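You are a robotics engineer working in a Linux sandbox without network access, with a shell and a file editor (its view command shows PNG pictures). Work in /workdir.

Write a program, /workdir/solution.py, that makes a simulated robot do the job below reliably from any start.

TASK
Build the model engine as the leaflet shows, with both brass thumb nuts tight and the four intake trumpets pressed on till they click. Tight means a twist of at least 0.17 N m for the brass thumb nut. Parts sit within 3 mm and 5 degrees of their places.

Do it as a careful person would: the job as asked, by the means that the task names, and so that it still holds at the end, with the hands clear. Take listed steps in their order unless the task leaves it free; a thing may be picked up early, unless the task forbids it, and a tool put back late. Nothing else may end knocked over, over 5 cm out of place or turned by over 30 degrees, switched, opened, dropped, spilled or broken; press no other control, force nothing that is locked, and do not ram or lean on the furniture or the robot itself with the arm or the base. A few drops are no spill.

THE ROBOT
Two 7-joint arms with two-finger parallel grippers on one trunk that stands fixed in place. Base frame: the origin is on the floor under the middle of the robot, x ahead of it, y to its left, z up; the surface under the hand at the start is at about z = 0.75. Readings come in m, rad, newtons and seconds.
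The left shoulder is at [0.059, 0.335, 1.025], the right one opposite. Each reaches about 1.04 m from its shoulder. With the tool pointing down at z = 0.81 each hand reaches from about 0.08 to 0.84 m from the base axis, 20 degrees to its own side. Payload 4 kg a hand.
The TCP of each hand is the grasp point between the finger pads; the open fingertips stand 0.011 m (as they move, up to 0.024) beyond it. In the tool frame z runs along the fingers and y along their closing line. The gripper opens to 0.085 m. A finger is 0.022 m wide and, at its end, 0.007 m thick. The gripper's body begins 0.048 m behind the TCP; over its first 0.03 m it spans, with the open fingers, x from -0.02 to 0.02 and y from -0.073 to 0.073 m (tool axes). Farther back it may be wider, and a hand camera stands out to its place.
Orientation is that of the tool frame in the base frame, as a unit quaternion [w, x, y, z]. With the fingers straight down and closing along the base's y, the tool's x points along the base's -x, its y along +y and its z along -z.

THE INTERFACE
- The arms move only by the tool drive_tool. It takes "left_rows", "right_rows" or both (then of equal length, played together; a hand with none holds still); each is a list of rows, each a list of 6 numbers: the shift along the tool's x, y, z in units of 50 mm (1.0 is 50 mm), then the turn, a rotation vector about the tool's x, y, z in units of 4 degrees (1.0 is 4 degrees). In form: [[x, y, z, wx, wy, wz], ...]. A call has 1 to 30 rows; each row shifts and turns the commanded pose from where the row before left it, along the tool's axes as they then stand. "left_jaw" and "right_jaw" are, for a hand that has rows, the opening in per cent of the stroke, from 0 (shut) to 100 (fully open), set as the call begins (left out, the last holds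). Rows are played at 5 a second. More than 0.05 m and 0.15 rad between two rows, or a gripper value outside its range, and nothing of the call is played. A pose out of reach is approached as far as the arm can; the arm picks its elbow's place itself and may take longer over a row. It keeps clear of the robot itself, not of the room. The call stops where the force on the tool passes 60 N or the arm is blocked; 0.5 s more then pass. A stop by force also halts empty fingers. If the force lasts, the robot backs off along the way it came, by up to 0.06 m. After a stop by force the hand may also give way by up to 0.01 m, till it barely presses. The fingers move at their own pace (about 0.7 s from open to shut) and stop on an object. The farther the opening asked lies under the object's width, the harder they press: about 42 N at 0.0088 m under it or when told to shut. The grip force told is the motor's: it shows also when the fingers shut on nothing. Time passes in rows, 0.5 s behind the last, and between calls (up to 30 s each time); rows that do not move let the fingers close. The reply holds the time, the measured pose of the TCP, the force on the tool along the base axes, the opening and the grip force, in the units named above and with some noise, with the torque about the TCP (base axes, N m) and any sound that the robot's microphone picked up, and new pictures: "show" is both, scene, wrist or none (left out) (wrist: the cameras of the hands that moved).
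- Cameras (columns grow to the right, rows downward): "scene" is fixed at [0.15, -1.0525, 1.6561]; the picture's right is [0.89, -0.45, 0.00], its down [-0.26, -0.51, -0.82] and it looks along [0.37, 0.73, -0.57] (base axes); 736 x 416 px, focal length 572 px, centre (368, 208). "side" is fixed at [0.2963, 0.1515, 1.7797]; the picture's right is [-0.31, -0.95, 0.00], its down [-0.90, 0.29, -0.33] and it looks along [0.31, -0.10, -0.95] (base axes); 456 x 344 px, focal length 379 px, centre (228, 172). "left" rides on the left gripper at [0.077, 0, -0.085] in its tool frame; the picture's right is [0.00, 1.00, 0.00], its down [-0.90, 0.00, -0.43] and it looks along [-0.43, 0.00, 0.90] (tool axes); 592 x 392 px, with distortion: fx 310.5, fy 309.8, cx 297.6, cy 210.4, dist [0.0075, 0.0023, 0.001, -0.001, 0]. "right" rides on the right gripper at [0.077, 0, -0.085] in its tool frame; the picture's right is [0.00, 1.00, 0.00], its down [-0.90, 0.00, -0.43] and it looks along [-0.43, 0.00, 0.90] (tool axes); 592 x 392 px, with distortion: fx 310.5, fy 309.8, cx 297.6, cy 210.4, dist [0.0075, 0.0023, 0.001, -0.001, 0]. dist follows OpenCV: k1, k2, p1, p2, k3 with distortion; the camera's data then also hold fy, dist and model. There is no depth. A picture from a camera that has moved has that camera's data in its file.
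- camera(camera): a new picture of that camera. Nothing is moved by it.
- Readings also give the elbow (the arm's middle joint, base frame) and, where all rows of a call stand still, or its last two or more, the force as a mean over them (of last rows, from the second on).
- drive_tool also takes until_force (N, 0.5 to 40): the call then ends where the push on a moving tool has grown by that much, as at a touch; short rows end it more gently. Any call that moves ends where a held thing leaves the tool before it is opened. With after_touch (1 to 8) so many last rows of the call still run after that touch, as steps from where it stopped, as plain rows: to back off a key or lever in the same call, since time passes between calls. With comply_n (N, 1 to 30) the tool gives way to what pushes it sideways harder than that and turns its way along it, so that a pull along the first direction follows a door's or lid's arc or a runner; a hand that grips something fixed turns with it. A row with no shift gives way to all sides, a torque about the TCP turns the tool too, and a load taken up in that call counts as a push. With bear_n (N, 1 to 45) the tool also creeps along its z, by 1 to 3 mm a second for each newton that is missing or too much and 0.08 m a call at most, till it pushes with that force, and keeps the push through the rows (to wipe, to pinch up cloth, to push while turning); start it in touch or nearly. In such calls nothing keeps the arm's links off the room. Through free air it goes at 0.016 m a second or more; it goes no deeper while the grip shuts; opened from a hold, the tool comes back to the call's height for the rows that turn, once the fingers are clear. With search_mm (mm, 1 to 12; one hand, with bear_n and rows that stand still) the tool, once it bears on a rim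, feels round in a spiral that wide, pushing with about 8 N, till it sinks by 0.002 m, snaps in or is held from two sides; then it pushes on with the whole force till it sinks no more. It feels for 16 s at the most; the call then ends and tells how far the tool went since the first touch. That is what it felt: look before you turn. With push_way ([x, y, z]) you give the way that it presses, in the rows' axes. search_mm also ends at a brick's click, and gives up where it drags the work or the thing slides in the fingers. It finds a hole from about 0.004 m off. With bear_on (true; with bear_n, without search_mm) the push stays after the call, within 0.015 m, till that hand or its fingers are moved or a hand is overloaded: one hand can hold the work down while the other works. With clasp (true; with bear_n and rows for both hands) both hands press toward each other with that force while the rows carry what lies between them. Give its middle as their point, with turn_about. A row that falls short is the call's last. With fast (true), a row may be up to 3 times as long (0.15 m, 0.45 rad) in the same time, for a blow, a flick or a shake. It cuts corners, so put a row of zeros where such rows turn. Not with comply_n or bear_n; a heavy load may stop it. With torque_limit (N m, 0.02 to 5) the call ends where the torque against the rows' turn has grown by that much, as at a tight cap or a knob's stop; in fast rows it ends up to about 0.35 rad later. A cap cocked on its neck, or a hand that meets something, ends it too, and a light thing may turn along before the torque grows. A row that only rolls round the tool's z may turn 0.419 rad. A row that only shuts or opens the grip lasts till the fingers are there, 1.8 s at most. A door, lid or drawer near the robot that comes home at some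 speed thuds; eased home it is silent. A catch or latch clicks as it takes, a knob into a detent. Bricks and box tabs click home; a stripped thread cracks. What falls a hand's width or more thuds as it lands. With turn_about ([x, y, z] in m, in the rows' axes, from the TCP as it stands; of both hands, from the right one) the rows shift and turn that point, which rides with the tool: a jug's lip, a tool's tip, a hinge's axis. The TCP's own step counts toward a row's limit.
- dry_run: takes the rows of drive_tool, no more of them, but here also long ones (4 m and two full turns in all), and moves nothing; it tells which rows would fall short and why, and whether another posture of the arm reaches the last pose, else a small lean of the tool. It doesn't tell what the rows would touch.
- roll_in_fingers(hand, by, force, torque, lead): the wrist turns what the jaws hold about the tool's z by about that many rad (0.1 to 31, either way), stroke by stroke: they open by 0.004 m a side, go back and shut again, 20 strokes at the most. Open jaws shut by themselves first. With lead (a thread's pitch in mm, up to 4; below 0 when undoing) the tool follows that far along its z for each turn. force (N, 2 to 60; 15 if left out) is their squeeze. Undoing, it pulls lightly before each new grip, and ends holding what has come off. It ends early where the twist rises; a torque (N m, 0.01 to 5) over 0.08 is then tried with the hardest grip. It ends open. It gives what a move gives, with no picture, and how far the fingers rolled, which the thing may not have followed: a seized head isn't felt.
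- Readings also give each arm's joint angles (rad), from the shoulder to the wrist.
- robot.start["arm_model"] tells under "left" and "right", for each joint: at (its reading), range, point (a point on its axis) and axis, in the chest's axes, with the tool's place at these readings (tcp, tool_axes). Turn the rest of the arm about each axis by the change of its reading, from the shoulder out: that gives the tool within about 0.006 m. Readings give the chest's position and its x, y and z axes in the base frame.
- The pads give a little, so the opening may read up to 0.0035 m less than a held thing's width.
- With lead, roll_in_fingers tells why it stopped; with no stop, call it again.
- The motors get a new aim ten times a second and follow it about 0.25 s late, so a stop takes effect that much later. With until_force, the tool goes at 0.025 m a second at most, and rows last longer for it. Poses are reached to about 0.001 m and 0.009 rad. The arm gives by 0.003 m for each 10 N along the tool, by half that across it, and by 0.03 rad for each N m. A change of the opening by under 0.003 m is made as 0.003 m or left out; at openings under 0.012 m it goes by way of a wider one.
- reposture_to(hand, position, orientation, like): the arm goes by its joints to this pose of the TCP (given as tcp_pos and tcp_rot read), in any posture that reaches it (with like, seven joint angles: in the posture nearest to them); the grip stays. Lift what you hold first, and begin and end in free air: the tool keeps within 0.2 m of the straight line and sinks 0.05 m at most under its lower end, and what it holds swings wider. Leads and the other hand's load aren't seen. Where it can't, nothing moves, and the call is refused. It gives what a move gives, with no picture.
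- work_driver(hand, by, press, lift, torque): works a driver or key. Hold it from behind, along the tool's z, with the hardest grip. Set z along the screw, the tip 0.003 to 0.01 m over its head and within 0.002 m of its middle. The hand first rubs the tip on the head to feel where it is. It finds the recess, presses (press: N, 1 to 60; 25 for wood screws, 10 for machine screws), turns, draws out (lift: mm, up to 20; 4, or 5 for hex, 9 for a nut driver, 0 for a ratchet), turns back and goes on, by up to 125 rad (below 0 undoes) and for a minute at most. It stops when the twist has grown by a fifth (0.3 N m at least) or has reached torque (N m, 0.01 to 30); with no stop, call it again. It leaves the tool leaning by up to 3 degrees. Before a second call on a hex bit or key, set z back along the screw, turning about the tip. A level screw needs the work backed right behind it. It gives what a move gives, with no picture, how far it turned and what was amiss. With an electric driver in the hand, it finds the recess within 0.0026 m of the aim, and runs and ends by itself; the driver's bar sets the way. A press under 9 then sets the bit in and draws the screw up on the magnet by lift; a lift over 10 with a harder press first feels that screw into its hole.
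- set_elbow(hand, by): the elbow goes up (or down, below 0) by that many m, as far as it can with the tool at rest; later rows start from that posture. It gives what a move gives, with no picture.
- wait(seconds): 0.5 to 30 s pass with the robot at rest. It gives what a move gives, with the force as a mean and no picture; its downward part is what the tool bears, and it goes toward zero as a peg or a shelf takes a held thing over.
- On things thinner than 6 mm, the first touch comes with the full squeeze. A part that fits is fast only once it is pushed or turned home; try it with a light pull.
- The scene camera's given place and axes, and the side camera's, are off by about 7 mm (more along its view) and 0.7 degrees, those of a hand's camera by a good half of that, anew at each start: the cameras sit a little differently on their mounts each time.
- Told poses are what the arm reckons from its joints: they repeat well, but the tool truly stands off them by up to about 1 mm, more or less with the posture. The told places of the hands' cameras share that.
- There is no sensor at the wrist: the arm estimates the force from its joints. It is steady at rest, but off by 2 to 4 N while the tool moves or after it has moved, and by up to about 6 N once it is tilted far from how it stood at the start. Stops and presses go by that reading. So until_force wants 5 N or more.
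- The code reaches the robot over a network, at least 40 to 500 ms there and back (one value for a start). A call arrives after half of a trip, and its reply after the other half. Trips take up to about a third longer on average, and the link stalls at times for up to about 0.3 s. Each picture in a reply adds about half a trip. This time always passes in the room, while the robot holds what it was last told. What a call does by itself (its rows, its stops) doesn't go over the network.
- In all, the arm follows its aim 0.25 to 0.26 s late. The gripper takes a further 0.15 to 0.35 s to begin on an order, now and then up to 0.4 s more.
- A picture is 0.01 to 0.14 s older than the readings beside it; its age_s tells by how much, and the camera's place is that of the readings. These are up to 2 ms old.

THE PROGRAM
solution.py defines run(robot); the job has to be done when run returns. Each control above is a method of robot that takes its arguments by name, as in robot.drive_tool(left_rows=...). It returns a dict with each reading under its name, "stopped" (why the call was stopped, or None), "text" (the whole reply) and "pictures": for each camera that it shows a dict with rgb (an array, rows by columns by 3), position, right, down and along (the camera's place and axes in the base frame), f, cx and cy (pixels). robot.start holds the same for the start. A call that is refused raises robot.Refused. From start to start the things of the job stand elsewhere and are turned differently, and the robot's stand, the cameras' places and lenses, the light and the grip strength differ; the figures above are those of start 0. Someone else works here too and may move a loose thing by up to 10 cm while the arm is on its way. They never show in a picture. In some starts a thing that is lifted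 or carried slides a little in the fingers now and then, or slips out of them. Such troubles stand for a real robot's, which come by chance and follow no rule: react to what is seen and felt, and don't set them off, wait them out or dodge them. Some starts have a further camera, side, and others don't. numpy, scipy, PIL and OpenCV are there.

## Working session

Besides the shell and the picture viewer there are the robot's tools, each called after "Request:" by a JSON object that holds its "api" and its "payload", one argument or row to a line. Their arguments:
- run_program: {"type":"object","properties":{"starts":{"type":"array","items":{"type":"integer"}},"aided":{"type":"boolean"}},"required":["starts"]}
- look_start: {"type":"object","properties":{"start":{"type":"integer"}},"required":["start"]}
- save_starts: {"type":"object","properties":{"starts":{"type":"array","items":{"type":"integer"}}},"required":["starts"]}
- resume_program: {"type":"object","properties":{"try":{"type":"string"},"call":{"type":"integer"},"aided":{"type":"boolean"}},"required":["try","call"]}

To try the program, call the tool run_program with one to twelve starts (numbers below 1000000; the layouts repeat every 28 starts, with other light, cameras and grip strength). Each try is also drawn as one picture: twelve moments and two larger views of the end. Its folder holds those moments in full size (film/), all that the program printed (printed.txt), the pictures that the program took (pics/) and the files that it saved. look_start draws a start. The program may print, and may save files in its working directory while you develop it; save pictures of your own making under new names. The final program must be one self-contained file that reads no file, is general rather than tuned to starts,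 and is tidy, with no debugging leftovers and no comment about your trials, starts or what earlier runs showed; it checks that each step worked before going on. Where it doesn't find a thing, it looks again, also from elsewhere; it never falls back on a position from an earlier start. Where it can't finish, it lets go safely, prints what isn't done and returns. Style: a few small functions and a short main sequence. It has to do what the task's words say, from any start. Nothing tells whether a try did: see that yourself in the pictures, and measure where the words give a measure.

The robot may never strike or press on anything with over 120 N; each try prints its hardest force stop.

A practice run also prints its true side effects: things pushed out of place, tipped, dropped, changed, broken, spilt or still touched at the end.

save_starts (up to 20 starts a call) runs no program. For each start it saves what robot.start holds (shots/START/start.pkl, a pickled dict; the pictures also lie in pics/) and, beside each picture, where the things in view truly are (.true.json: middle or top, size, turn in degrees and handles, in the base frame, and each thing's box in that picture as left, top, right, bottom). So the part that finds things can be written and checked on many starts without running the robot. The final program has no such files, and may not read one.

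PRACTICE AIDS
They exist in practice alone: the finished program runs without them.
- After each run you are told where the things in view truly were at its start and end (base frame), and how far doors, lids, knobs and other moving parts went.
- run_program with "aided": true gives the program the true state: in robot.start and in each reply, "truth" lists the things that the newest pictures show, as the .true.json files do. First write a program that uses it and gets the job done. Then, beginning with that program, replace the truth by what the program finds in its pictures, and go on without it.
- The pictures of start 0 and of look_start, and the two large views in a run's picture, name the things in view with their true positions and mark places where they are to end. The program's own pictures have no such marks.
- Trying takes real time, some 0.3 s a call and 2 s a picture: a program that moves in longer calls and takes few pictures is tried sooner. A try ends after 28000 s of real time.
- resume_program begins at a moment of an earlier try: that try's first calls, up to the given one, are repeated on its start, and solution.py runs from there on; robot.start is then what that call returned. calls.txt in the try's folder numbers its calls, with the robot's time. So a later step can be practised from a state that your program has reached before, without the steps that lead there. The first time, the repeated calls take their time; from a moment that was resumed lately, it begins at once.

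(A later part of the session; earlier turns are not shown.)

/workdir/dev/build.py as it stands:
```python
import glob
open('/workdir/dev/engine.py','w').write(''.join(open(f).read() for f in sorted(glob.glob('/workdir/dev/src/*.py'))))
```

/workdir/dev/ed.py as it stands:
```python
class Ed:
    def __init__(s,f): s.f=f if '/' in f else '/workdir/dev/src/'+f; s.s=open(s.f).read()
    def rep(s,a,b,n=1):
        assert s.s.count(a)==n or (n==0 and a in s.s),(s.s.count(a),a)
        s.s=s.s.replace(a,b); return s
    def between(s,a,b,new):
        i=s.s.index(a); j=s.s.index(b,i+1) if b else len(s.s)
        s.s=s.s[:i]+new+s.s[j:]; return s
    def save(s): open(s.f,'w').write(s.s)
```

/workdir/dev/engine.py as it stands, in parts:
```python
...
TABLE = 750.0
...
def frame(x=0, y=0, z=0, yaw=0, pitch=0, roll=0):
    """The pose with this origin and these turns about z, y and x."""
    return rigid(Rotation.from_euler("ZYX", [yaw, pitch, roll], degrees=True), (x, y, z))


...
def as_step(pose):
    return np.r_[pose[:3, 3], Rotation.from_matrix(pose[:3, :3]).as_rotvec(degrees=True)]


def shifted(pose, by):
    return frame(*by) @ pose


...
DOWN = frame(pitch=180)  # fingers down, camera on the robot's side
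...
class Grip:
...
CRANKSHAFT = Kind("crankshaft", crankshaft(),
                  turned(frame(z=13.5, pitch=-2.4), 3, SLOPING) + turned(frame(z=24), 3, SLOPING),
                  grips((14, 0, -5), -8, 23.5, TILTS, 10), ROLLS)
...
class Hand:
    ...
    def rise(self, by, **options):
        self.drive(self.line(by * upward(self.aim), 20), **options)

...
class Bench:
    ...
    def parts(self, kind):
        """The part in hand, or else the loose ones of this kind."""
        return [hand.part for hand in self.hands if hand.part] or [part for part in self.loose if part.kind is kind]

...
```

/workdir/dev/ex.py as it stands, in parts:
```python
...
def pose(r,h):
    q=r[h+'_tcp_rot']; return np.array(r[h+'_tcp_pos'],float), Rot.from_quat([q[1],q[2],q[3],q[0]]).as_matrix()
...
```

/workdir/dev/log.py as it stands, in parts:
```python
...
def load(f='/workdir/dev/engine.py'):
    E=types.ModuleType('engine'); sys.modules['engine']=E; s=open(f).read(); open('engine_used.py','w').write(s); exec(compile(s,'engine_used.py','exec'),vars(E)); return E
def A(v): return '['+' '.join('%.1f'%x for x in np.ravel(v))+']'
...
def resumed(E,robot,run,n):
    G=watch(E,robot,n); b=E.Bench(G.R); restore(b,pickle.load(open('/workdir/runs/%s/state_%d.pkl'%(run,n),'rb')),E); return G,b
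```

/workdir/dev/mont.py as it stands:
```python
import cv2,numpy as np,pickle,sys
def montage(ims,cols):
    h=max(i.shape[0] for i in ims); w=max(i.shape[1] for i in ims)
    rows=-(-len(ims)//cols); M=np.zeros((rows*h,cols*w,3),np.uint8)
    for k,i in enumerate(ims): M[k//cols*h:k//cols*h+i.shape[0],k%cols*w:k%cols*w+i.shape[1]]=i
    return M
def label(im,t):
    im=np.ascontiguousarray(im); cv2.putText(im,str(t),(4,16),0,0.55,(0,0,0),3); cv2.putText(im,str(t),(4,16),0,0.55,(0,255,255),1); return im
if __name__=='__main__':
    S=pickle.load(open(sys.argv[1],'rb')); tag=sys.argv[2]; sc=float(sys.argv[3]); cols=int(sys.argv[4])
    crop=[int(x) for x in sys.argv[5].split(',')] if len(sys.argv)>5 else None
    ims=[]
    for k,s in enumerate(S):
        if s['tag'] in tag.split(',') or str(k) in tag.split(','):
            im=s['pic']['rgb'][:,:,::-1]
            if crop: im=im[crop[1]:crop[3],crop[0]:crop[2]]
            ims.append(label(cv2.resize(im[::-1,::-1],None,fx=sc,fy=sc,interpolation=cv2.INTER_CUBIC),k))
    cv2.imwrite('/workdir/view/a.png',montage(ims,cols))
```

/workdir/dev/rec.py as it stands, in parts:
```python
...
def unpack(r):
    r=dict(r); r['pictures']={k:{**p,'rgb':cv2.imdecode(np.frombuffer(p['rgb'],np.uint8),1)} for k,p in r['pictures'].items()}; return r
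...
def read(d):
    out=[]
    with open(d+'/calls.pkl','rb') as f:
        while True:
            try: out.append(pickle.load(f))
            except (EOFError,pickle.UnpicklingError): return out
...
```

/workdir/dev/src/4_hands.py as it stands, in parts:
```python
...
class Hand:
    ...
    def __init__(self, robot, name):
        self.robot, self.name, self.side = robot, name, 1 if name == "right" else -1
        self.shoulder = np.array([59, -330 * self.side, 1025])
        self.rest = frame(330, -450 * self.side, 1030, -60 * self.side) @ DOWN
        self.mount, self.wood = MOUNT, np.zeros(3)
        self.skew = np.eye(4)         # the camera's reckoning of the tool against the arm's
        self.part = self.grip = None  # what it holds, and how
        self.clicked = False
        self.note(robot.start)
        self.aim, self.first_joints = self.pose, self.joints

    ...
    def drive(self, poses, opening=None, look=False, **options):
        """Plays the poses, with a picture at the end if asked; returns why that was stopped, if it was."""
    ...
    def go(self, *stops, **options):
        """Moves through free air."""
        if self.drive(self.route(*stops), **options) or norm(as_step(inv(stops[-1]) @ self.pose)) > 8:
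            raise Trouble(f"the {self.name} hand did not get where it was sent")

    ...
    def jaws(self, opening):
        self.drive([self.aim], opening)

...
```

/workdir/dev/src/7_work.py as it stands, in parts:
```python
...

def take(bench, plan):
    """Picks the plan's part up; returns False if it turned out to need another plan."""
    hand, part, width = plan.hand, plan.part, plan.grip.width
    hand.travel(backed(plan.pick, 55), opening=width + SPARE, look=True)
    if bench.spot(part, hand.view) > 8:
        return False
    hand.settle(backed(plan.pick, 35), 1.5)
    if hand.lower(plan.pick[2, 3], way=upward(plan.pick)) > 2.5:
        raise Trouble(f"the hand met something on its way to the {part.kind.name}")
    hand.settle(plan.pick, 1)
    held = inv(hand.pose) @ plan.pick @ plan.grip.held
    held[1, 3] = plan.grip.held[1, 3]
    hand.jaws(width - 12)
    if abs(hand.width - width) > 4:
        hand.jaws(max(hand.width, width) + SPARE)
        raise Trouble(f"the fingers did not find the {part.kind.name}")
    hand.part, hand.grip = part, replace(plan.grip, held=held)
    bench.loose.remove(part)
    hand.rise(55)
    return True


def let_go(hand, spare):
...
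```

Request:
{"api": "run_program", "payload": {
  "starts": [2]
}}

```text
start 2: the program ran to its end; ended at 54 s after 13 calls; force stops 0; side effects: none; picture: runs/017_start2/film.png
truly, at the start (base frame, m): engine crankcase middle [0.474, 0.011, 0.82], turned -124.0 degrees; crankshaft middle [0.724, 0.003, 0.775], turned -98.0 degrees; cylinder block middle [0.633, 0.32, 0.77], turned 178.0 degrees; cylinder liner middle [0.528, 0.24, 0.764], turned 142.0 degrees; cylinder liner middle [0.47, 0.205, 0.764], turned -16.0 degrees; cylinder liner middle [0.818, 0.281, 0.764], turned 30.0 degrees; cylinder liner middle [0.57, 0.151, 0.764], turned 82.0 degrees; cylinder head middle [0.582, -0.205, 0.767], turned -86.0 degrees; camshaft middle [0.687, 0.009, 0.769], turned -98.0 degrees; cam cover middle [0.67, 0.237, 0.762], turned 168.0 degrees; brass thumb nut middle [0.505, -0.152, 0.757], turned -102.0 degrees; brass thumb nut middle [0.37, -0.15, 0.757], turned -129.0 degrees; intake trumpet middle [0.68, -0.252, 0.76], turned 162.0 degrees; intake trumpet middle [0.694, -0.127, 0.76], turned -51.0 degrees; intake trumpet middle [0.719, -0.315, 0.76], turned 81.0 degrees; intake trumpet middle [0.621, 0.073, 0.76], turned -20.0 degrees
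truly, at the end (base frame, m): engine crankcase middle [0.474, 0.011, 0.82], turned -124.0 degrees; crankshaft middle [0.724, 0.003, 0.775], turned -98.0 degrees; cylinder block middle [0.633, 0.32, 0.77], turned 178.0 degrees; cylinder liner middle [0.528, 0.24, 0.764], turned 142.0 degrees; cylinder liner middle [0.47, 0.205, 0.764], turned -16.0 degrees; cylinder liner middle [0.818, 0.281, 0.764], turned 30.0 degrees; cylinder liner middle [0.57, 0.151, 0.764], turned 82.0 degrees; cylinder head middle [0.582, -0.205, 0.767], turned -86.0 degrees; camshaft middle [0.687, 0.009, 0.769], turned -98.0 degrees; cam cover middle [0.67, 0.237, 0.762], turned 168.0 degrees; brass thumb nut middle [0.505, -0.152, 0.757], turned -102.0 degrees; brass thumb nut middle [0.37, -0.15, 0.757], turned -129.0 degrees; intake trumpet middle [0.68, -0.252, 0.76], turned 162.0 degrees; intake trumpet middle [0.694, -0.127, 0.76], turned -51.0 degrees; intake trumpet middle [0.719, -0.315, 0.76], turned 81.0 degrees; intake trumpet middle [0.621, 0.073, 0.76], turned -20.0 degrees
pick t 10.4 [668.6 -146.2 849.0] [-39.0 79.8 -74.7 113.6 -35.0 -33.9 106.6] []
place t 16.0 [359.3 88.3 858.5] [4.4 46.1 -56.7 112.4 -132.6 -20.9 4.5] []
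the right hand did not get where it was sent
parked t 22.2 [333.5 -349.1 1020.1] [-48.1 73.0 -138.5 112.6 -131.4 -117.5 175.4] ['right hand out of reach, approached as far as the arm can: row 28 (row 28: joint 6, 7 at its end (1 is at the shoulder); short by 0.012 m and 0.087 rad)']
withdrawn t 33.8 [329.5 -450.5 1029.3] [-52.1 0.6 -28.1 109.2 0.4 70.1 143.9] []
orque: [0.1, -0.06, -0.03]
right_gripper_width: 0.0853
right_gripper_force: 0.1
right_joint angles: [-0.909, 0.01, -0.49, 1.906, 0.007, 1.223, 2.512]
right_elbow: [0.0561, -0.335, 1.4459]
chest position: [-0.0001, 0.0001, 1.0247]
chest axes: [[1.0, 0.0, 0.0], [0.0, 1.0, -0.0001], [0.0, 0.0001, 1.0]]
parked t 33.8 [329.5 -450.5 1029.3] [-52.1 0.6 -28.1 109.2 0.4 70.1 143.9] []
pick t 38.0 [670.0 -145.3 849.6] [-37.1 74.0 -68.2 113.4 -27.0 -29.3 93.6] []
place t 43.9 [360.2 89.4 859.1] [54.2 32.1 18.7 114.1 -69.6 35.3 -70.5] []
parked t 43.9 [360.2 89.4 859.1] [54.2 32.1 18.7 114.1 -69.6 35.3 -70.5] []
withdrawn t 46.3 [361.1 87.7 980.8] [61.3 19.9 27.4 105.5 -47.5 47.6 -96.2] []
t_gripper_force: 0.0
right_joint angles: [1.07, 0.347, 0.478, 1.841, -0.829, 0.831, -1.679]
right_elbow: [0.1361, -0.205, 1.4192]
right joints allow a turn about the tool's z of: [1.571, -6.283]
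chest position: [-0.0001, 0.0001, 1.0247]
chest axes: [[1.0, 0.0, 0.0], [0.0, 1.0, 0.0], [0.0, 0.0, 1.0]]
parked t 53.9 [330.2 -452.2 1029.2] [21.1 -1.4 45.3 110.8 0.9 70.3 143.8] []
```

```bash
cd /workdir/dev; python - <<'EOF'
from ed import Ed
Ed('4_hands.py').rep("frame(330, -450 * self.side, 1030, -60 * self.side)","frame(390, -530 * self.side, 1030, -90 * self.side)").save()
EOF
python build.py; ls ../runs/015_start3/state*; cat > /workdir/solution.py <<'EOF'
import sys; sys.path.insert(0,'/workdir/dev')
from log import *
def run(robot):
    E=load(); globals().update({k:v for k,v in vars(E).items() if k not in('run','print')})
    G,b=resumed(E,robot,'015_start3',9 if 0 else 8); h=b.hands[1]; h.aim=h.pose
    crank=b.parts(CRANKSHAFT)[0]
    h.drive([h.aim],look=True); print(A(as_step(crank.pose)),A(crank.pose[:3,0]*100))
    P=frame(742,-39,773,-94,4)
    h.jaws(11); held=inv(h.pose)@P
    pivot=P@frame(-42); toTool=inv(pivot)@h.pose
    level=frame(*pivot[:3,3],-94)
    def at(z,pitch,yaw): return level@frame(z=z,pitch=pitch,yaw=yaw)@toTool
    h.drive([at(0,2,0),at(0,0,0),at(0,0,0)],look=True); print(h.reply['right_wrist_force'],h.reply['right_ft_torque'])
    for k in range(4):
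        h.drive([at(4*k+(i+1)*.5,p,y) for i,(p,y) in enumerate([(2,3),(2,3),(-2,-3),(-2,-3),(2,-3),(2,-3),(-2,3),(-2,3)])]+[at(4*k+4,0,0)],look=True); print(h.reply['right_wrist_force'],h.reply['right_ft_torque'])
    h.drive([at(28,0,0)],look=True); print(h.reply['right_wrist_force'],h.reply['right_ft_torque'])
    l=b.hands[0]; l.aim=l.pose; l.go(frame(640,200,900,70,-25)@DOWN if 0 else shifted(l.pose,(0,0,0)),look=True)
EOF
```

```text
../runs/015_start3/state_146.pkl
../runs/015_start3/state_153.pkl
../runs/015_start3/state_162.pkl
../runs/015_start3/state_19.pkl
../runs/015_start3/state_216.pkl
../runs/015_start3/state_230.pkl
../runs/015_start3/state_244.pkl
../runs/015_start3/state_74.pkl
../runs/015_start3/state_8.pkl
../runs/015_start3/state_81.pkl
../runs/015_start3/state_92.pkl
```

Request:
{"api": "resume_program", "payload": {
  "try": "015_start3",
  "call": 14
}}

```text
start 3: the program ran to its end; ended at 76 s after 9 calls; force stops 0; side effects: eng rest was pushed out of place; eng crank is still touched; picture: runs/018_start3/film.png
truly, at the start (base frame, m): engine crankcase middle [0.595, 0.07, 0.82], turned -90.0 degrees; crankshaft middle [0.742, -0.039, 0.773], turned -94.0 degrees; cylinder block middle [0.588, 0.31, 0.77], turned -85.0 degrees; cylinder liner middle [0.46, 0.231, 0.764], turned -41.0 degrees; cylinder liner middle [0.684, 0.294, 0.764], turned 137.0 degrees; cylinder liner middle [0.436, 0.157, 0.764], turned 114.0 degrees; cylinder liner middle [0.583, -0.076, 0.764], turned 180.0 degrees; cylinder head middle [0.564, -0.194, 0.767], turned -90.0 degrees; camshaft middle [0.508, 0.076, 0.757], turned 69.0 degrees; cam cover middle [0.76, 0.293, 0.762], turned -93.0 degrees; brass thumb nut middle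 [0.455, -0.09, 0.757], turned 167.0 degrees; brass thumb nut middle [0.636, -0.253, 0.757], turned 67.0 degrees; intake trumpet middle [0.635, -0.069, 0.771], turned -90.0 degrees; intake trumpet middle [0.424, 0.093, 0.76], turned 139.0 degrees; intake trumpet middle [0.646, -0.16, 0.76], turned 48.0 degrees; intake trumpet middle [0.711, -0.167, 0.76], turned 13.0 degrees
truly, at the end (base frame, m): engine crankcase middle [0.595, 0.07, 0.82], turned -90.0 degrees; crankshaft middle [0.743, -0.038, 0.804], turned -94.0 degrees; cylinder block middle [0.588, 0.31, 0.77], turned -85.0 degrees; cylinder liner middle [0.46, 0.231, 0.764], turned -41.0 degrees; cylinder liner middle [0.684, 0.294, 0.764], turned 137.0 degrees; cylinder liner middle [0.436, 0.157, 0.764], turned 114.0 degrees; cylinder liner middle [0.583, -0.076, 0.764], turned 180.0 degrees; cylinder head middle [0.564, -0.194, 0.767], turned -90.0 degrees; camshaft middle [0.508, 0.076, 0.757], turned 69.0 degrees; cam cover middle [0.76, 0.293, 0.762], turned -93.0 degrees; brass thumb nut middle [0.455, -0.09, 0.757], turned 167.0 degrees; brass thumb nut middle [0.636, -0.253, 0.757], turned 67.0 degrees; intake trumpet middle [0.635, -0.069, 0.771], turned -90.0 degrees; intake trumpet middle [0.424, 0.093, 0.76], turned 139.0 degrees; intake trumpet middle [0.646, -0.16, 0.76], turned 48.0 degrees; intake trumpet middle [0.711, -0.167, 0.76], turned 13.0 degrees
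[740.9 -37.9 773.5 2.8 2.4 -95.2] [-9.2 -99.4 -5.7]
[0.1, -0.1, -2.7] [0.08, 0.02, -0.1]
[0.1, 0.8, -3.3] [-0.02, 0.02, 0.04]
[0.0, 1.2, -2.4] [-0.07, 0.01, -0.09]
[-0.2, 0.2, -3.5] [0.04, -0.02, 0.07]
[0.7, -0.1, -3.5] [0.12, 0.18, -0.07]
[0.4, 1.0, -2.9] [-0.09, 0.11, -0.13]
```

```bash
cd /workdir/dev; python - <<'EOF'
import sys,cv2,numpy as np,glob
from rec import *
from mont import montage,label
C=read('/workdir/runs/018_start3'); ims=[]
for n,k,kw,r in C[1:]:
    r=unpack(r)
    for h,p in r['pictures'].items():
        if h=='right': ims.append(label(np.ascontiguousarray(cv2.resize(p['rgb'][::-1,::-1,::-1][180:,150:520],None,fx=1.4,fy=1.4)),str(n)))
cv2.imwrite('/workdir/view/a.png',montage(ims,3))
EOF
ls ../runs/018_start3/film
```

```text
00_0s.png
01_7s.png
02_7s.png
03_13s.png
04_48s.png
05_54s.png
06_54s.png
07_60s.png
08_67s.png
09_73s.png
10_73s.png
11_76s.png
```

View /workdir/view/a.png

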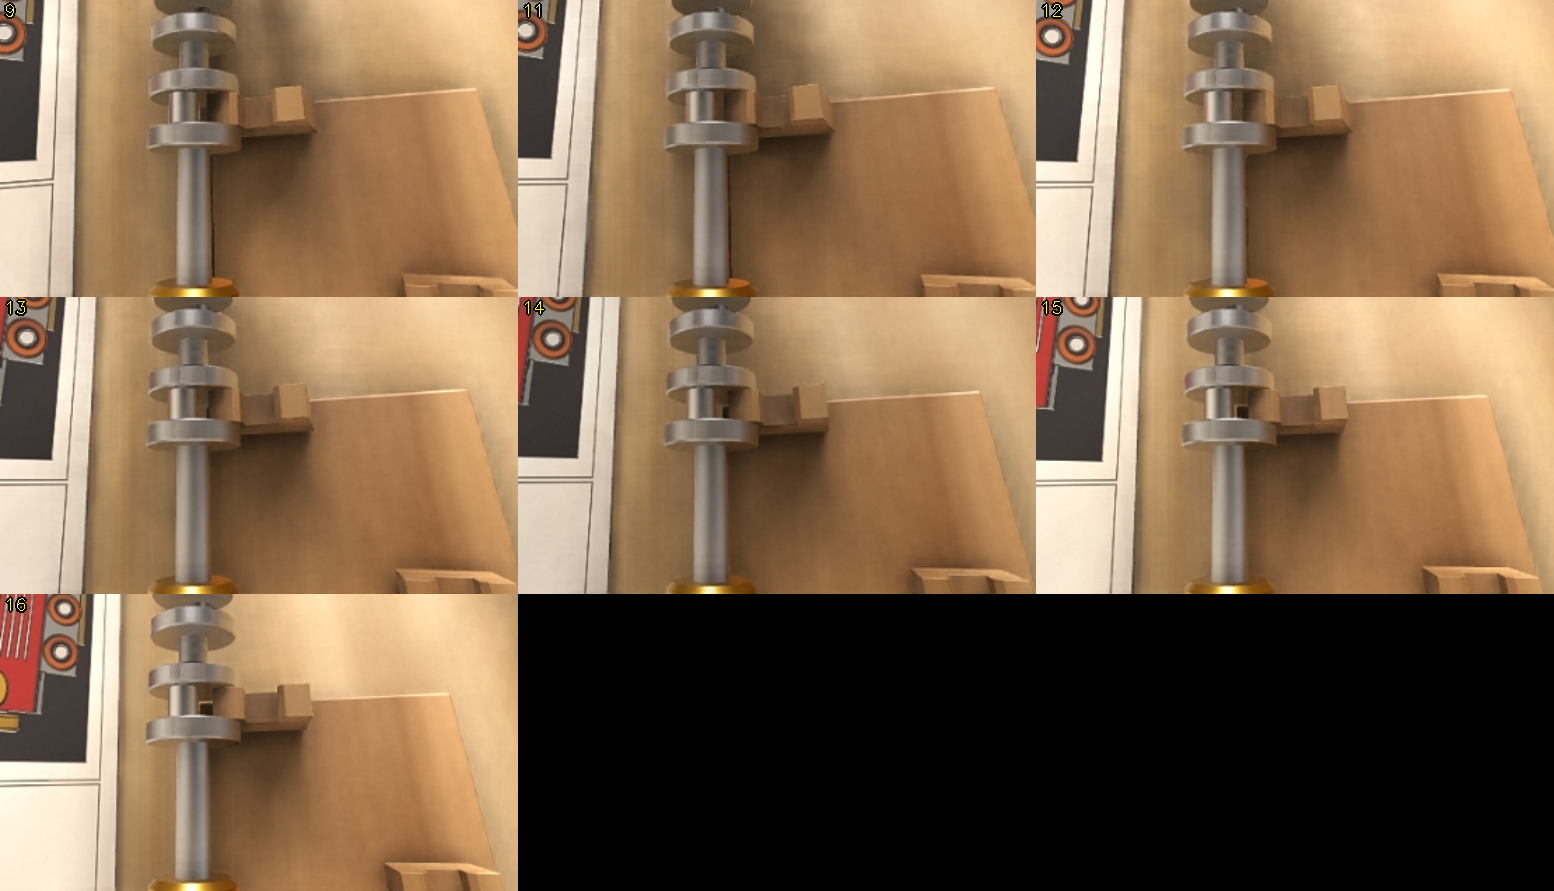

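```bash
cd /workdir/dev; cat > /workdir/solution.py <<'EOF'
import sys; sys.path.insert(0,'/workdir/dev')
from log import *
def run(robot):
    E=load(); globals().update({k:v for k,v in vars(E).items() if k not in('run','print')})
    G,b=resumed(E,robot,'015_start3',8); h=b.hands[1]; h.aim=h.pose
    P=frame(742,-39,773,-94,4)
    h.jaws(11); toTool=inv(P)@h.pose
    level=frame(742,-39,773,-94)
    def at(z,**k): return level@frame(z=z,**k)@toTool
    h.go(at(5),at(14),look=True)
    for k in range(4):
        h.go(*[at(14,roll=r) for r in (14,-14,14,-14,0)],look=True)
    h.go(at(30),look=True)
    for k in range(3):
        h.go(*[at(30,roll=r) for r in (14,-14,14,-14,0)],look=True)
EOF
cat > wedge.py <<'EOF'
import sys,cv2,numpy as np,glob
from rec import *
from mont import montage,label
C=read(sorted(glob.glob('/workdir/runs/*'))[-1]); ims=[]
for n,k,kw,r in C[1:]:
    r=unpack(r)
    for h,p in r['pictures'].items():
        if h=='right': ims.append(label(np.ascontiguousarray(p['rgb'][::-1,::-1,::-1][180:,180:500]),str(n)))
cv2.imwrite('/workdir/view/a.png',montage(ims,5))
EOF
```

```text
(no output)
```

Request:
{"api": "resume_program", "payload": {
  "try": "015_start3",
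  "call": 14
}}

```text
start 3: the program ran to its end; ended at 95 s after 10 calls; force stops 0; side effects: eng crank is still touched; picture: runs/019_start3/film.png
truly, at the start (base frame, m): engine crankcase middle [0.595, 0.07, 0.82], turned -90.0 degrees; crankshaft middle [0.742, -0.039, 0.773], turned -94.0 degrees; cylinder block middle [0.588, 0.31, 0.77], turned -85.0 degrees; cylinder liner middle [0.46, 0.231, 0.764], turned -41.0 degrees; cylinder liner middle [0.684, 0.294, 0.764], turned 137.0 degrees; cylinder liner middle [0.436, 0.157, 0.764], turned 114.0 degrees; cylinder liner middle [0.583, -0.076, 0.764], turned 180.0 degrees; cylinder head middle [0.564, -0.194, 0.767], turned -90.0 degrees; camshaft middle [0.508, 0.076, 0.757], turned 69.0 degrees; cam cover middle [0.76, 0.293, 0.762], turned -93.0 degrees; brass thumb nut middle [0.455, -0.09, 0.757], turned 167.0 degrees; brass thumb nut middle [0.636, -0.253, 0.757], turned 67.0 degrees; intake trumpet middle [0.635, -0.069, 0.771], turned -90.0 degrees; intake trumpet middle [0.424, 0.093, 0.76], turned 139.0 degrees; intake trumpet middle [0.646, -0.16, 0.76], turned 48.0 degrees; intake trumpet middle [0.711, -0.167, 0.76], turned 13.0 degrees
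truly, at the end (base frame, m): engine crankcase middle [0.595, 0.07, 0.82], turned -90.0 degrees; crankshaft middle [0.742, -0.041, 0.803], turned -94.0 degrees; cylinder block middle [0.588, 0.31, 0.77], turned -85.0 degrees; cylinder liner middle [0.46, 0.231, 0.764], turned -41.0 degrees; cylinder liner middle [0.684, 0.294, 0.764], turned 137.0 degrees; cylinder liner middle [0.436, 0.157, 0.764], turned 114.0 degrees; cylinder liner middle [0.583, -0.076, 0.764], turned 180.0 degrees; cylinder head middle [0.564, -0.194, 0.767], turned -90.0 degrees; camshaft middle [0.508, 0.076, 0.757], turned 69.0 degrees; cam cover middle [0.76, 0.293, 0.762], turned -93.0 degrees; brass thumb nut middle [0.455, -0.09, 0.757], turned 167.0 degrees; brass thumb nut middle [0.636, -0.253, 0.757], turned 67.0 degrees; intake trumpet middle [0.635, -0.069, 0.771], turned -90.0 degrees; intake trumpet middle [0.424, 0.093, 0.76], turned 139.0 degrees; intake trumpet middle [0.646, -0.16, 0.76], turned 48.0 degrees; intake trumpet middle [0.711, -0.167, 0.76], turned 13.0 degrees
```

```bash
cd /workdir/dev; python wedge.py
```

```text
(no output)
```

View /workdir/view/a.png

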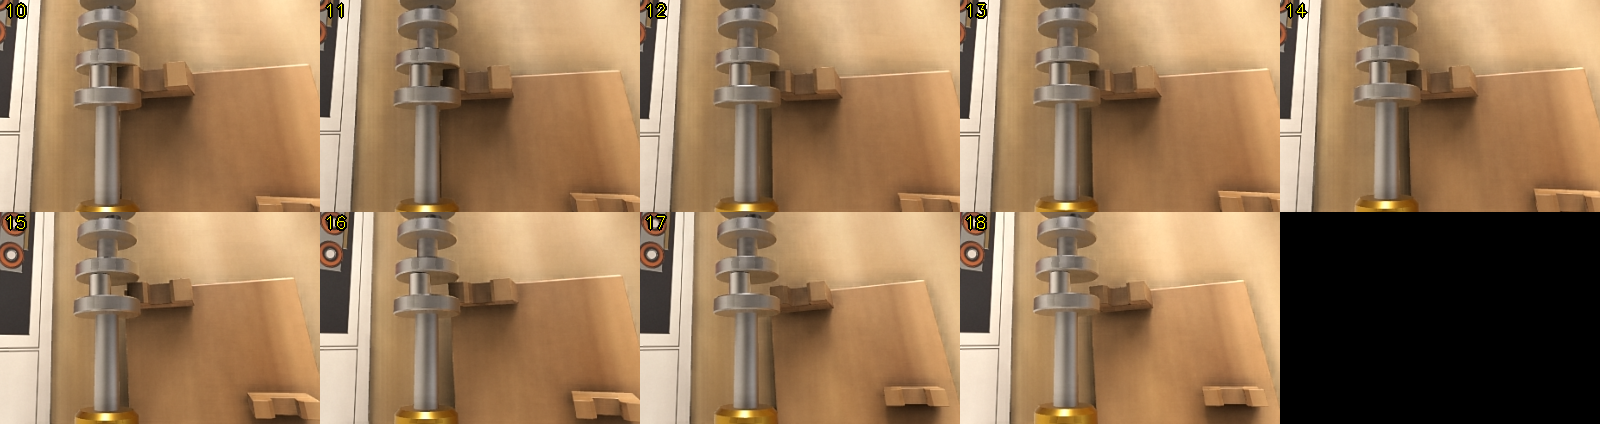

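```bash
cd /workdir/dev; python - <<'EOF'
from ed import Ed
e=Ed('7_work.py')
e.rep('''def take(bench, plan):''','''def rock_free(hand):
    """Rocks the crankshaft in hand as it rises, to shed a post of its wooden rest from between its webs."""
    shaft = hand.aim @ hand.grip.held
    for height in (14, 14, 14, 22, 30, 30, 30):
        swings = [frame(roll=14 * side, yaw=2 * side) for side in (1, -1, 1, -1, 0)]
        hand.go(*shifted(shaft, height * Z) @ swings @ inv(hand.grip.held))


def take(bench, plan):''')
e.rep('''    bench.loose.remove(part)
    hand.rise(55)
''','''    bench.loose.remove(part)
    if part.kind is CRANKSHAFT and part.pose[2, 3] > TABLE + 18 and abs(part.pose[2, 0]) > 0.03:
        rock_free(hand)
    hand.rise(55)
''').save()
EOF
python build.py; cat > /workdir/solution.py <<'EOF'
import sys; sys.path.insert(0,'/workdir/dev')
from log import *
def run(robot):
    E=load(); globals().update({k:v for k,v in vars(E).items() if k not in('run','print')})
    G,b=resumed(E,robot,'015_start3',8); h=b.hands[1]; h.aim=h.pose
    P=frame(742,-39,773,-94,4)
    h.jaws(11); h.grip=Grip(inv(h.pose)@P,23.5,True); go=h.go; h.go=lambda *a:go(*a,look=True)
    rock_free(h); h.rise(40,look=True)
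EOF
```

```text
(no output)
```

Request:
{"api": "resume_program", "payload": {
  "try": "015_start3",
  "call": 14
}}

```text
start 3: the program ran to its end; ended at 94 s after 9 calls; force stops 0; side effects: eng rest was pushed out of place; eng crank is still touched; picture: runs/020_start3/film.png
truly, at the start (base frame, m): engine crankcase middle [0.595, 0.07, 0.82], turned -90.0 degrees; crankshaft middle [0.742, -0.039, 0.773], turned -94.0 degrees; cylinder block middle [0.588, 0.31, 0.77], turned -85.0 degrees; cylinder liner middle [0.46, 0.231, 0.764], turned -41.0 degrees; cylinder liner middle [0.684, 0.294, 0.764], turned 137.0 degrees; cylinder liner middle [0.436, 0.157, 0.764], turned 114.0 degrees; cylinder liner middle [0.583, -0.076, 0.764], turned 180.0 degrees; cylinder head middle [0.564, -0.194, 0.767], turned -90.0 degrees; camshaft middle [0.508, 0.076, 0.757], turned 69.0 degrees; cam cover middle [0.76, 0.293, 0.762], turned -93.0 degrees; brass thumb nut middle [0.455, -0.09, 0.757], turned 167.0 degrees; brass thumb nut middle [0.636, -0.253, 0.757], turned 67.0 degrees; intake trumpet middle [0.635, -0.069, 0.771], turned -90.0 degrees; intake trumpet middle [0.424, 0.093, 0.76], turned 139.0 degrees; intake trumpet middle [0.646, -0.16, 0.76], turned 48.0 degrees; intake trumpet middle [0.711, -0.167, 0.76], turned 13.0 degrees
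truly, at the end (base frame, m): engine crankcase middle [0.595, 0.07, 0.82], turned -90.0 degrees; crankshaft middle [0.728, -0.039, 0.839], turned -95.0 degrees; cylinder block middle [0.588, 0.31, 0.77], turned -85.0 degrees; cylinder liner middle [0.46, 0.231, 0.764], turned -41.0 degrees; cylinder liner middle [0.684, 0.294, 0.764], turned 137.0 degrees; cylinder liner middle [0.436, 0.157, 0.764], turned 114.0 degrees; cylinder liner middle [0.583, -0.076, 0.764], turned 180.0 degrees; cylinder head middle [0.564, -0.194, 0.767], turned -90.0 degrees; camshaft middle [0.508, 0.076, 0.757], turned 69.0 degrees; cam cover middle [0.76, 0.293, 0.762], turned -93.0 degrees; brass thumb nut middle [0.455, -0.09, 0.757], turned 167.0 degrees; brass thumb nut middle [0.636, -0.253, 0.757], turned 67.0 degrees; intake trumpet middle [0.635, -0.069, 0.771], turned -90.0 degrees; intake trumpet middle [0.424, 0.093, 0.76], turned 139.0 degrees; intake trumpet middle [0.646, -0.16, 0.76], turned 48.0 degrees; intake trumpet middle [0.711, -0.167, 0.76], turned 13.0 degrees
```

```bash
cd /workdir/dev; python wedge.py
```

```text
(no output)
```

View /workdir/view/a.png

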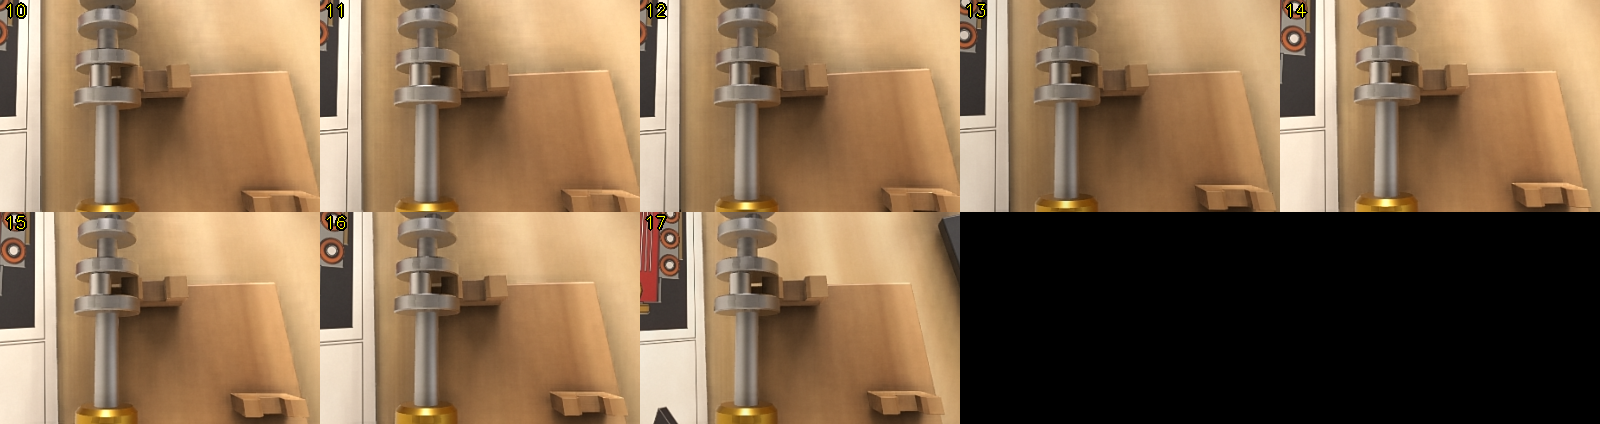

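```bash
cd /workdir; cat solution.py; wc -l dev/src/*.py; cat dev/src/7_work.py
```

```text
import sys; sys.path.insert(0,'/workdir/dev')
from log import *
def run(robot):
    E=load(); globals().update({k:v for k,v in vars(E).items() if k not in('run','print')})
    G,b=resumed(E,robot,'015_start3',8); h=b.hands[1]; h.aim=h.pose
    P=frame(742,-39,773,-94,4)
    h.jaws(11); h.grip=Grip(inv(h.pose)@P,23.5,True); go=h.go; h.go=lambda *a:go(*a,look=True)
    rock_free(h); h.rise(40,look=True)
  282 dev/src/1_shapes.py
  296 dev/src/2_vision.py
  120 dev/src/3_parts.py
  177 dev/src/4_hands.py
   95 dev/src/5_plan.py
  199 dev/src/6_shop.py
  192 dev/src/7_work.py
 1361 total


# ---------------------------------------------------------------- the work

NUDGES = ((0, 0), (0, 0), (1, 0), (-1, 0), (0, 1), (0, -1))  # tried in turn where a part does not go in
PROUD = {NUT: 6.4, TRUMPET: 2}  # how far above its seat a part rests before it is turned or pressed home
TIGHT = 0.3                     # N m


def rock_free(hand):
    """Rocks the crankshaft in hand as it rises, to shed a post of its wooden rest from between its webs."""
    shaft = hand.aim @ hand.grip.held
    for height in (14, 14, 14, 22, 30, 30, 30):
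        swings = [frame(roll=14 * side, yaw=2 * side) for side in (1, -1, 1, -1, 0)]
        hand.go(*shifted(shaft, height * Z) @ swings @ inv(hand.grip.held))


def take(bench, plan):
    """Picks the plan's part up; returns False if it turned out to need another plan."""
    hand, part, width = plan.hand, plan.part, plan.grip.width
    hand.travel(backed(plan.pick, 55), opening=width + SPARE, look=True)
    if bench.spot(part, hand.view) > 8:
        return False
    hand.settle(backed(plan.pick, 35), 1.5)
    if hand.lower(plan.pick[2, 3], way=upward(plan.pick)) > 2.5:
        raise Trouble(f"the hand met something on its way to the {part.kind.name}")
    hand.settle(plan.pick, 1)
    held = inv(hand.pose) @ plan.pick @ plan.grip.held
    held[1, 3] = plan.grip.held[1, 3]
    hand.jaws(width - 12)
    if abs(hand.width - width) > 4:
        hand.jaws(max(hand.width, width) + SPARE)
        raise Trouble(f"the fingers did not find the {part.kind.name}")
    hand.part, hand.grip = part, replace(plan.grip, held=held)
    bench.loose.remove(part)
    if part.kind is CRANKSHAFT and part.pose[2, 3] > TABLE + 18 and abs(part.pose[2, 0]) > 0.03:
        rock_free(hand)
    hand.rise(55)
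    return True


def let_go(hand, spare):
    """Opens the fingers, lifts the hand off and takes a picture of what it leaves."""
    hand.ease()
    hand.jaws(hand.width + spare)
    hand.part = None
    hand.rise(60, look=True)


def set_down(bench, hand, goal, lie):
    """Puts the part in hand down on the table, by feel."""
    part = hand.part
    hand.travel(shifted(goal, 35 * Z) @ inv(hand.grip.held), look=True)
    bench.check_held(hand.view)
    tool = goal @ inv(hand.grip.held)
    hand.settle(shifted(tool, 25 * Z), 1.5)
    if hand.lower(tool[2, 3] - 2, 6) > 10:
        raise Trouble(f"the {part.kind.name} met something as it was put down")
    part.lie, part.pose = lie, goal
    bench.loose.append(part)
    let_go(hand, SPARE)


def line_up(bench, hand, step, seat):
    """Brings the part in hand just over its seat, looking at it and at the engine on the way."""
    clear = OVER_STUDS + 6 - step.kind.shape.skin[:, 2].min()
    hover = bench.tool_at(hand, seat, clear)
    hand.travel(min((hover @ frame(y=y) for y in both(step.aside)), key=hand.strain), look=True)
    views = [hand.view]
    bench.check(views)
    hand.settle(bench.tool_at(hand, seat, clear), 1)
    if hand.lower(bench.tool_at(hand, seat, step.entry)[2, 3]) > 2.5:
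        raise Trouble(f"the {step.kind.name} met something on its way down")
    return views


def sink(hand, height):
    """Lowers the part in hand for as long as it yields; returns how far above the TCP's height it ends."""
    left = np.inf
    for _ in range(4):
        before, left = left, hand.lower(height, 15)
        if left < 5 or left > before - 1:
            break
    return left


def press(hand):
    """Pushes the trumpet in hand down till it clicks; returns whether it did."""
    for _ in range(9):
        if hand.clicked or hand.push > 36:
            break
        hand.drive(hand.line(-3.5 * Z, 2))
    hand.ease()
    return hand.clicked


def feed(bench, hand, step, seat, views):
    """Lowers the part into its seat, or as near to it as the fingers can go."""
    drop = short_of_seat(step, hand.grip, seat)
    goal, beyond = seat[2, 3] + drop + PROUD.get(step.kind, 0), 0 if drop else 3
    for offset in NUDGES:
        hand.drive([hand.aim], look=True)
        bench.check(views + [hand.view])
        hand.settle(shifted(bench.tool_at(hand, seat, step.entry), (*offset, 0)))
        hand.clicked = False
        left = sink(hand, bench.tool_at(hand, seat, goal - beyond)[2, 3]) - beyond
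        if left < 2.5 and (step.kind is not TRUMPET or press(hand)):
            return
        hand.ease()
        if hand.drive(hand.line((step.entry - goal - left) * Z, 8), until_force=12) and step.kind is TRUMPET:
            return
    hand.grip = replace(hand.grip, final=False)
    raise Trouble(f"the {step.kind.name} does not go into its seat")


def tighten(bench, hand, seat):
    """Runs a nut down its thread and tightens it."""
    hand.ease()
    hand.jaws(hand.width + 8)
    axis = frame(*(bench.engine.pose @ seat)[:2, 3], hand.pose[2, 3])
    tool = axis @ frame(yaw=hand.bearing(axis) + hand.side * np.mean(ROLL)) @ DOWN
    hand.go(tool)
    hand.settle(tool)
    for _ in range(6):
        hand.note(bench.robot.roll_in_fingers(hand=hand.name, by=20, lead=1.0, torque=TIGHT))
        hand.aim = hand.pose
        if "rose to the torque" in hand.reply["text"]:
            return
    raise Trouble("the thumb nut does not come tight")


def confirm(bench, hand, step, seat):
    """Counts the step as done once a picture shows its part in the seat; till then it is pushed home."""
    above = hand.aim
    for turn in (0, 15, -15):
        if turn:
            hand.go(above, opening=0)
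            hand.lower(above[2, 3] - 70, 20, upward(above))
            hand.go(above, above @ frame(yaw=turn), opening=60, look=True)
        if bench.is_seated(step, seat, hand.view):
            return bench.count_done(step)
    raise Trouble(f"the {step.kind.name} is not in its seat")


def advance(bench, step):
    """Brings a part one move nearer to its seat."""
    plan = bench.choose(step)
    hand, seat = plan.hand, inv(bench.engine.pose) @ plan.goal
    if not hand.part and not take(bench, plan):
        return
    if plan.lie:
        return set_down(bench, hand, plan.goal, plan.lie)
    feed(bench, hand, step, seat, line_up(bench, hand, step, seat))
    if step.kind is NUT:
        tighten(bench, hand, seat)
    let_go(hand, 8)
    confirm(bench, hand, step, seat)


def complete(bench, step):
    """Works at a step till it is done, with a fresh look after each trouble; returns whether it is."""
    troubles = 0
    for _ in range(16):
        try:
            if not bench.engine or not bench.parts(step.kind):
                bench.survey(min(1 + troubles // 2, 3))
            advance(bench, step)
        except (Trouble, bench.robot.Refused) as trouble:
            print(f"Trouble: {trouble}")
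            bench.engine, troubles = None, troubles + 1
        if step not in bench.todo or troubles > 5:
            break
    return step not in bench.todo


def clear_away(bench):
    """Puts back what a hand still holds, and takes both hands off the work."""
    for hand in sorted(bench.hands, key=lambda hand: hand.part is not None):
        with suppress(Trouble, bench.robot.Refused):
            hand.withdraw()
            if hand.part:
                set_down(bench, hand, hand.part.pose, hand.part.lie)
            hand.park()


def run(robot):
    bench = Bench(robot)
    for step in STEPS:
        if not complete(bench, step):
            break
    clear_away(bench)
    print("Not done: " + ", ".join(step.kind.name for step in bench.todo) if bench.todo else "The engine is built.")
```

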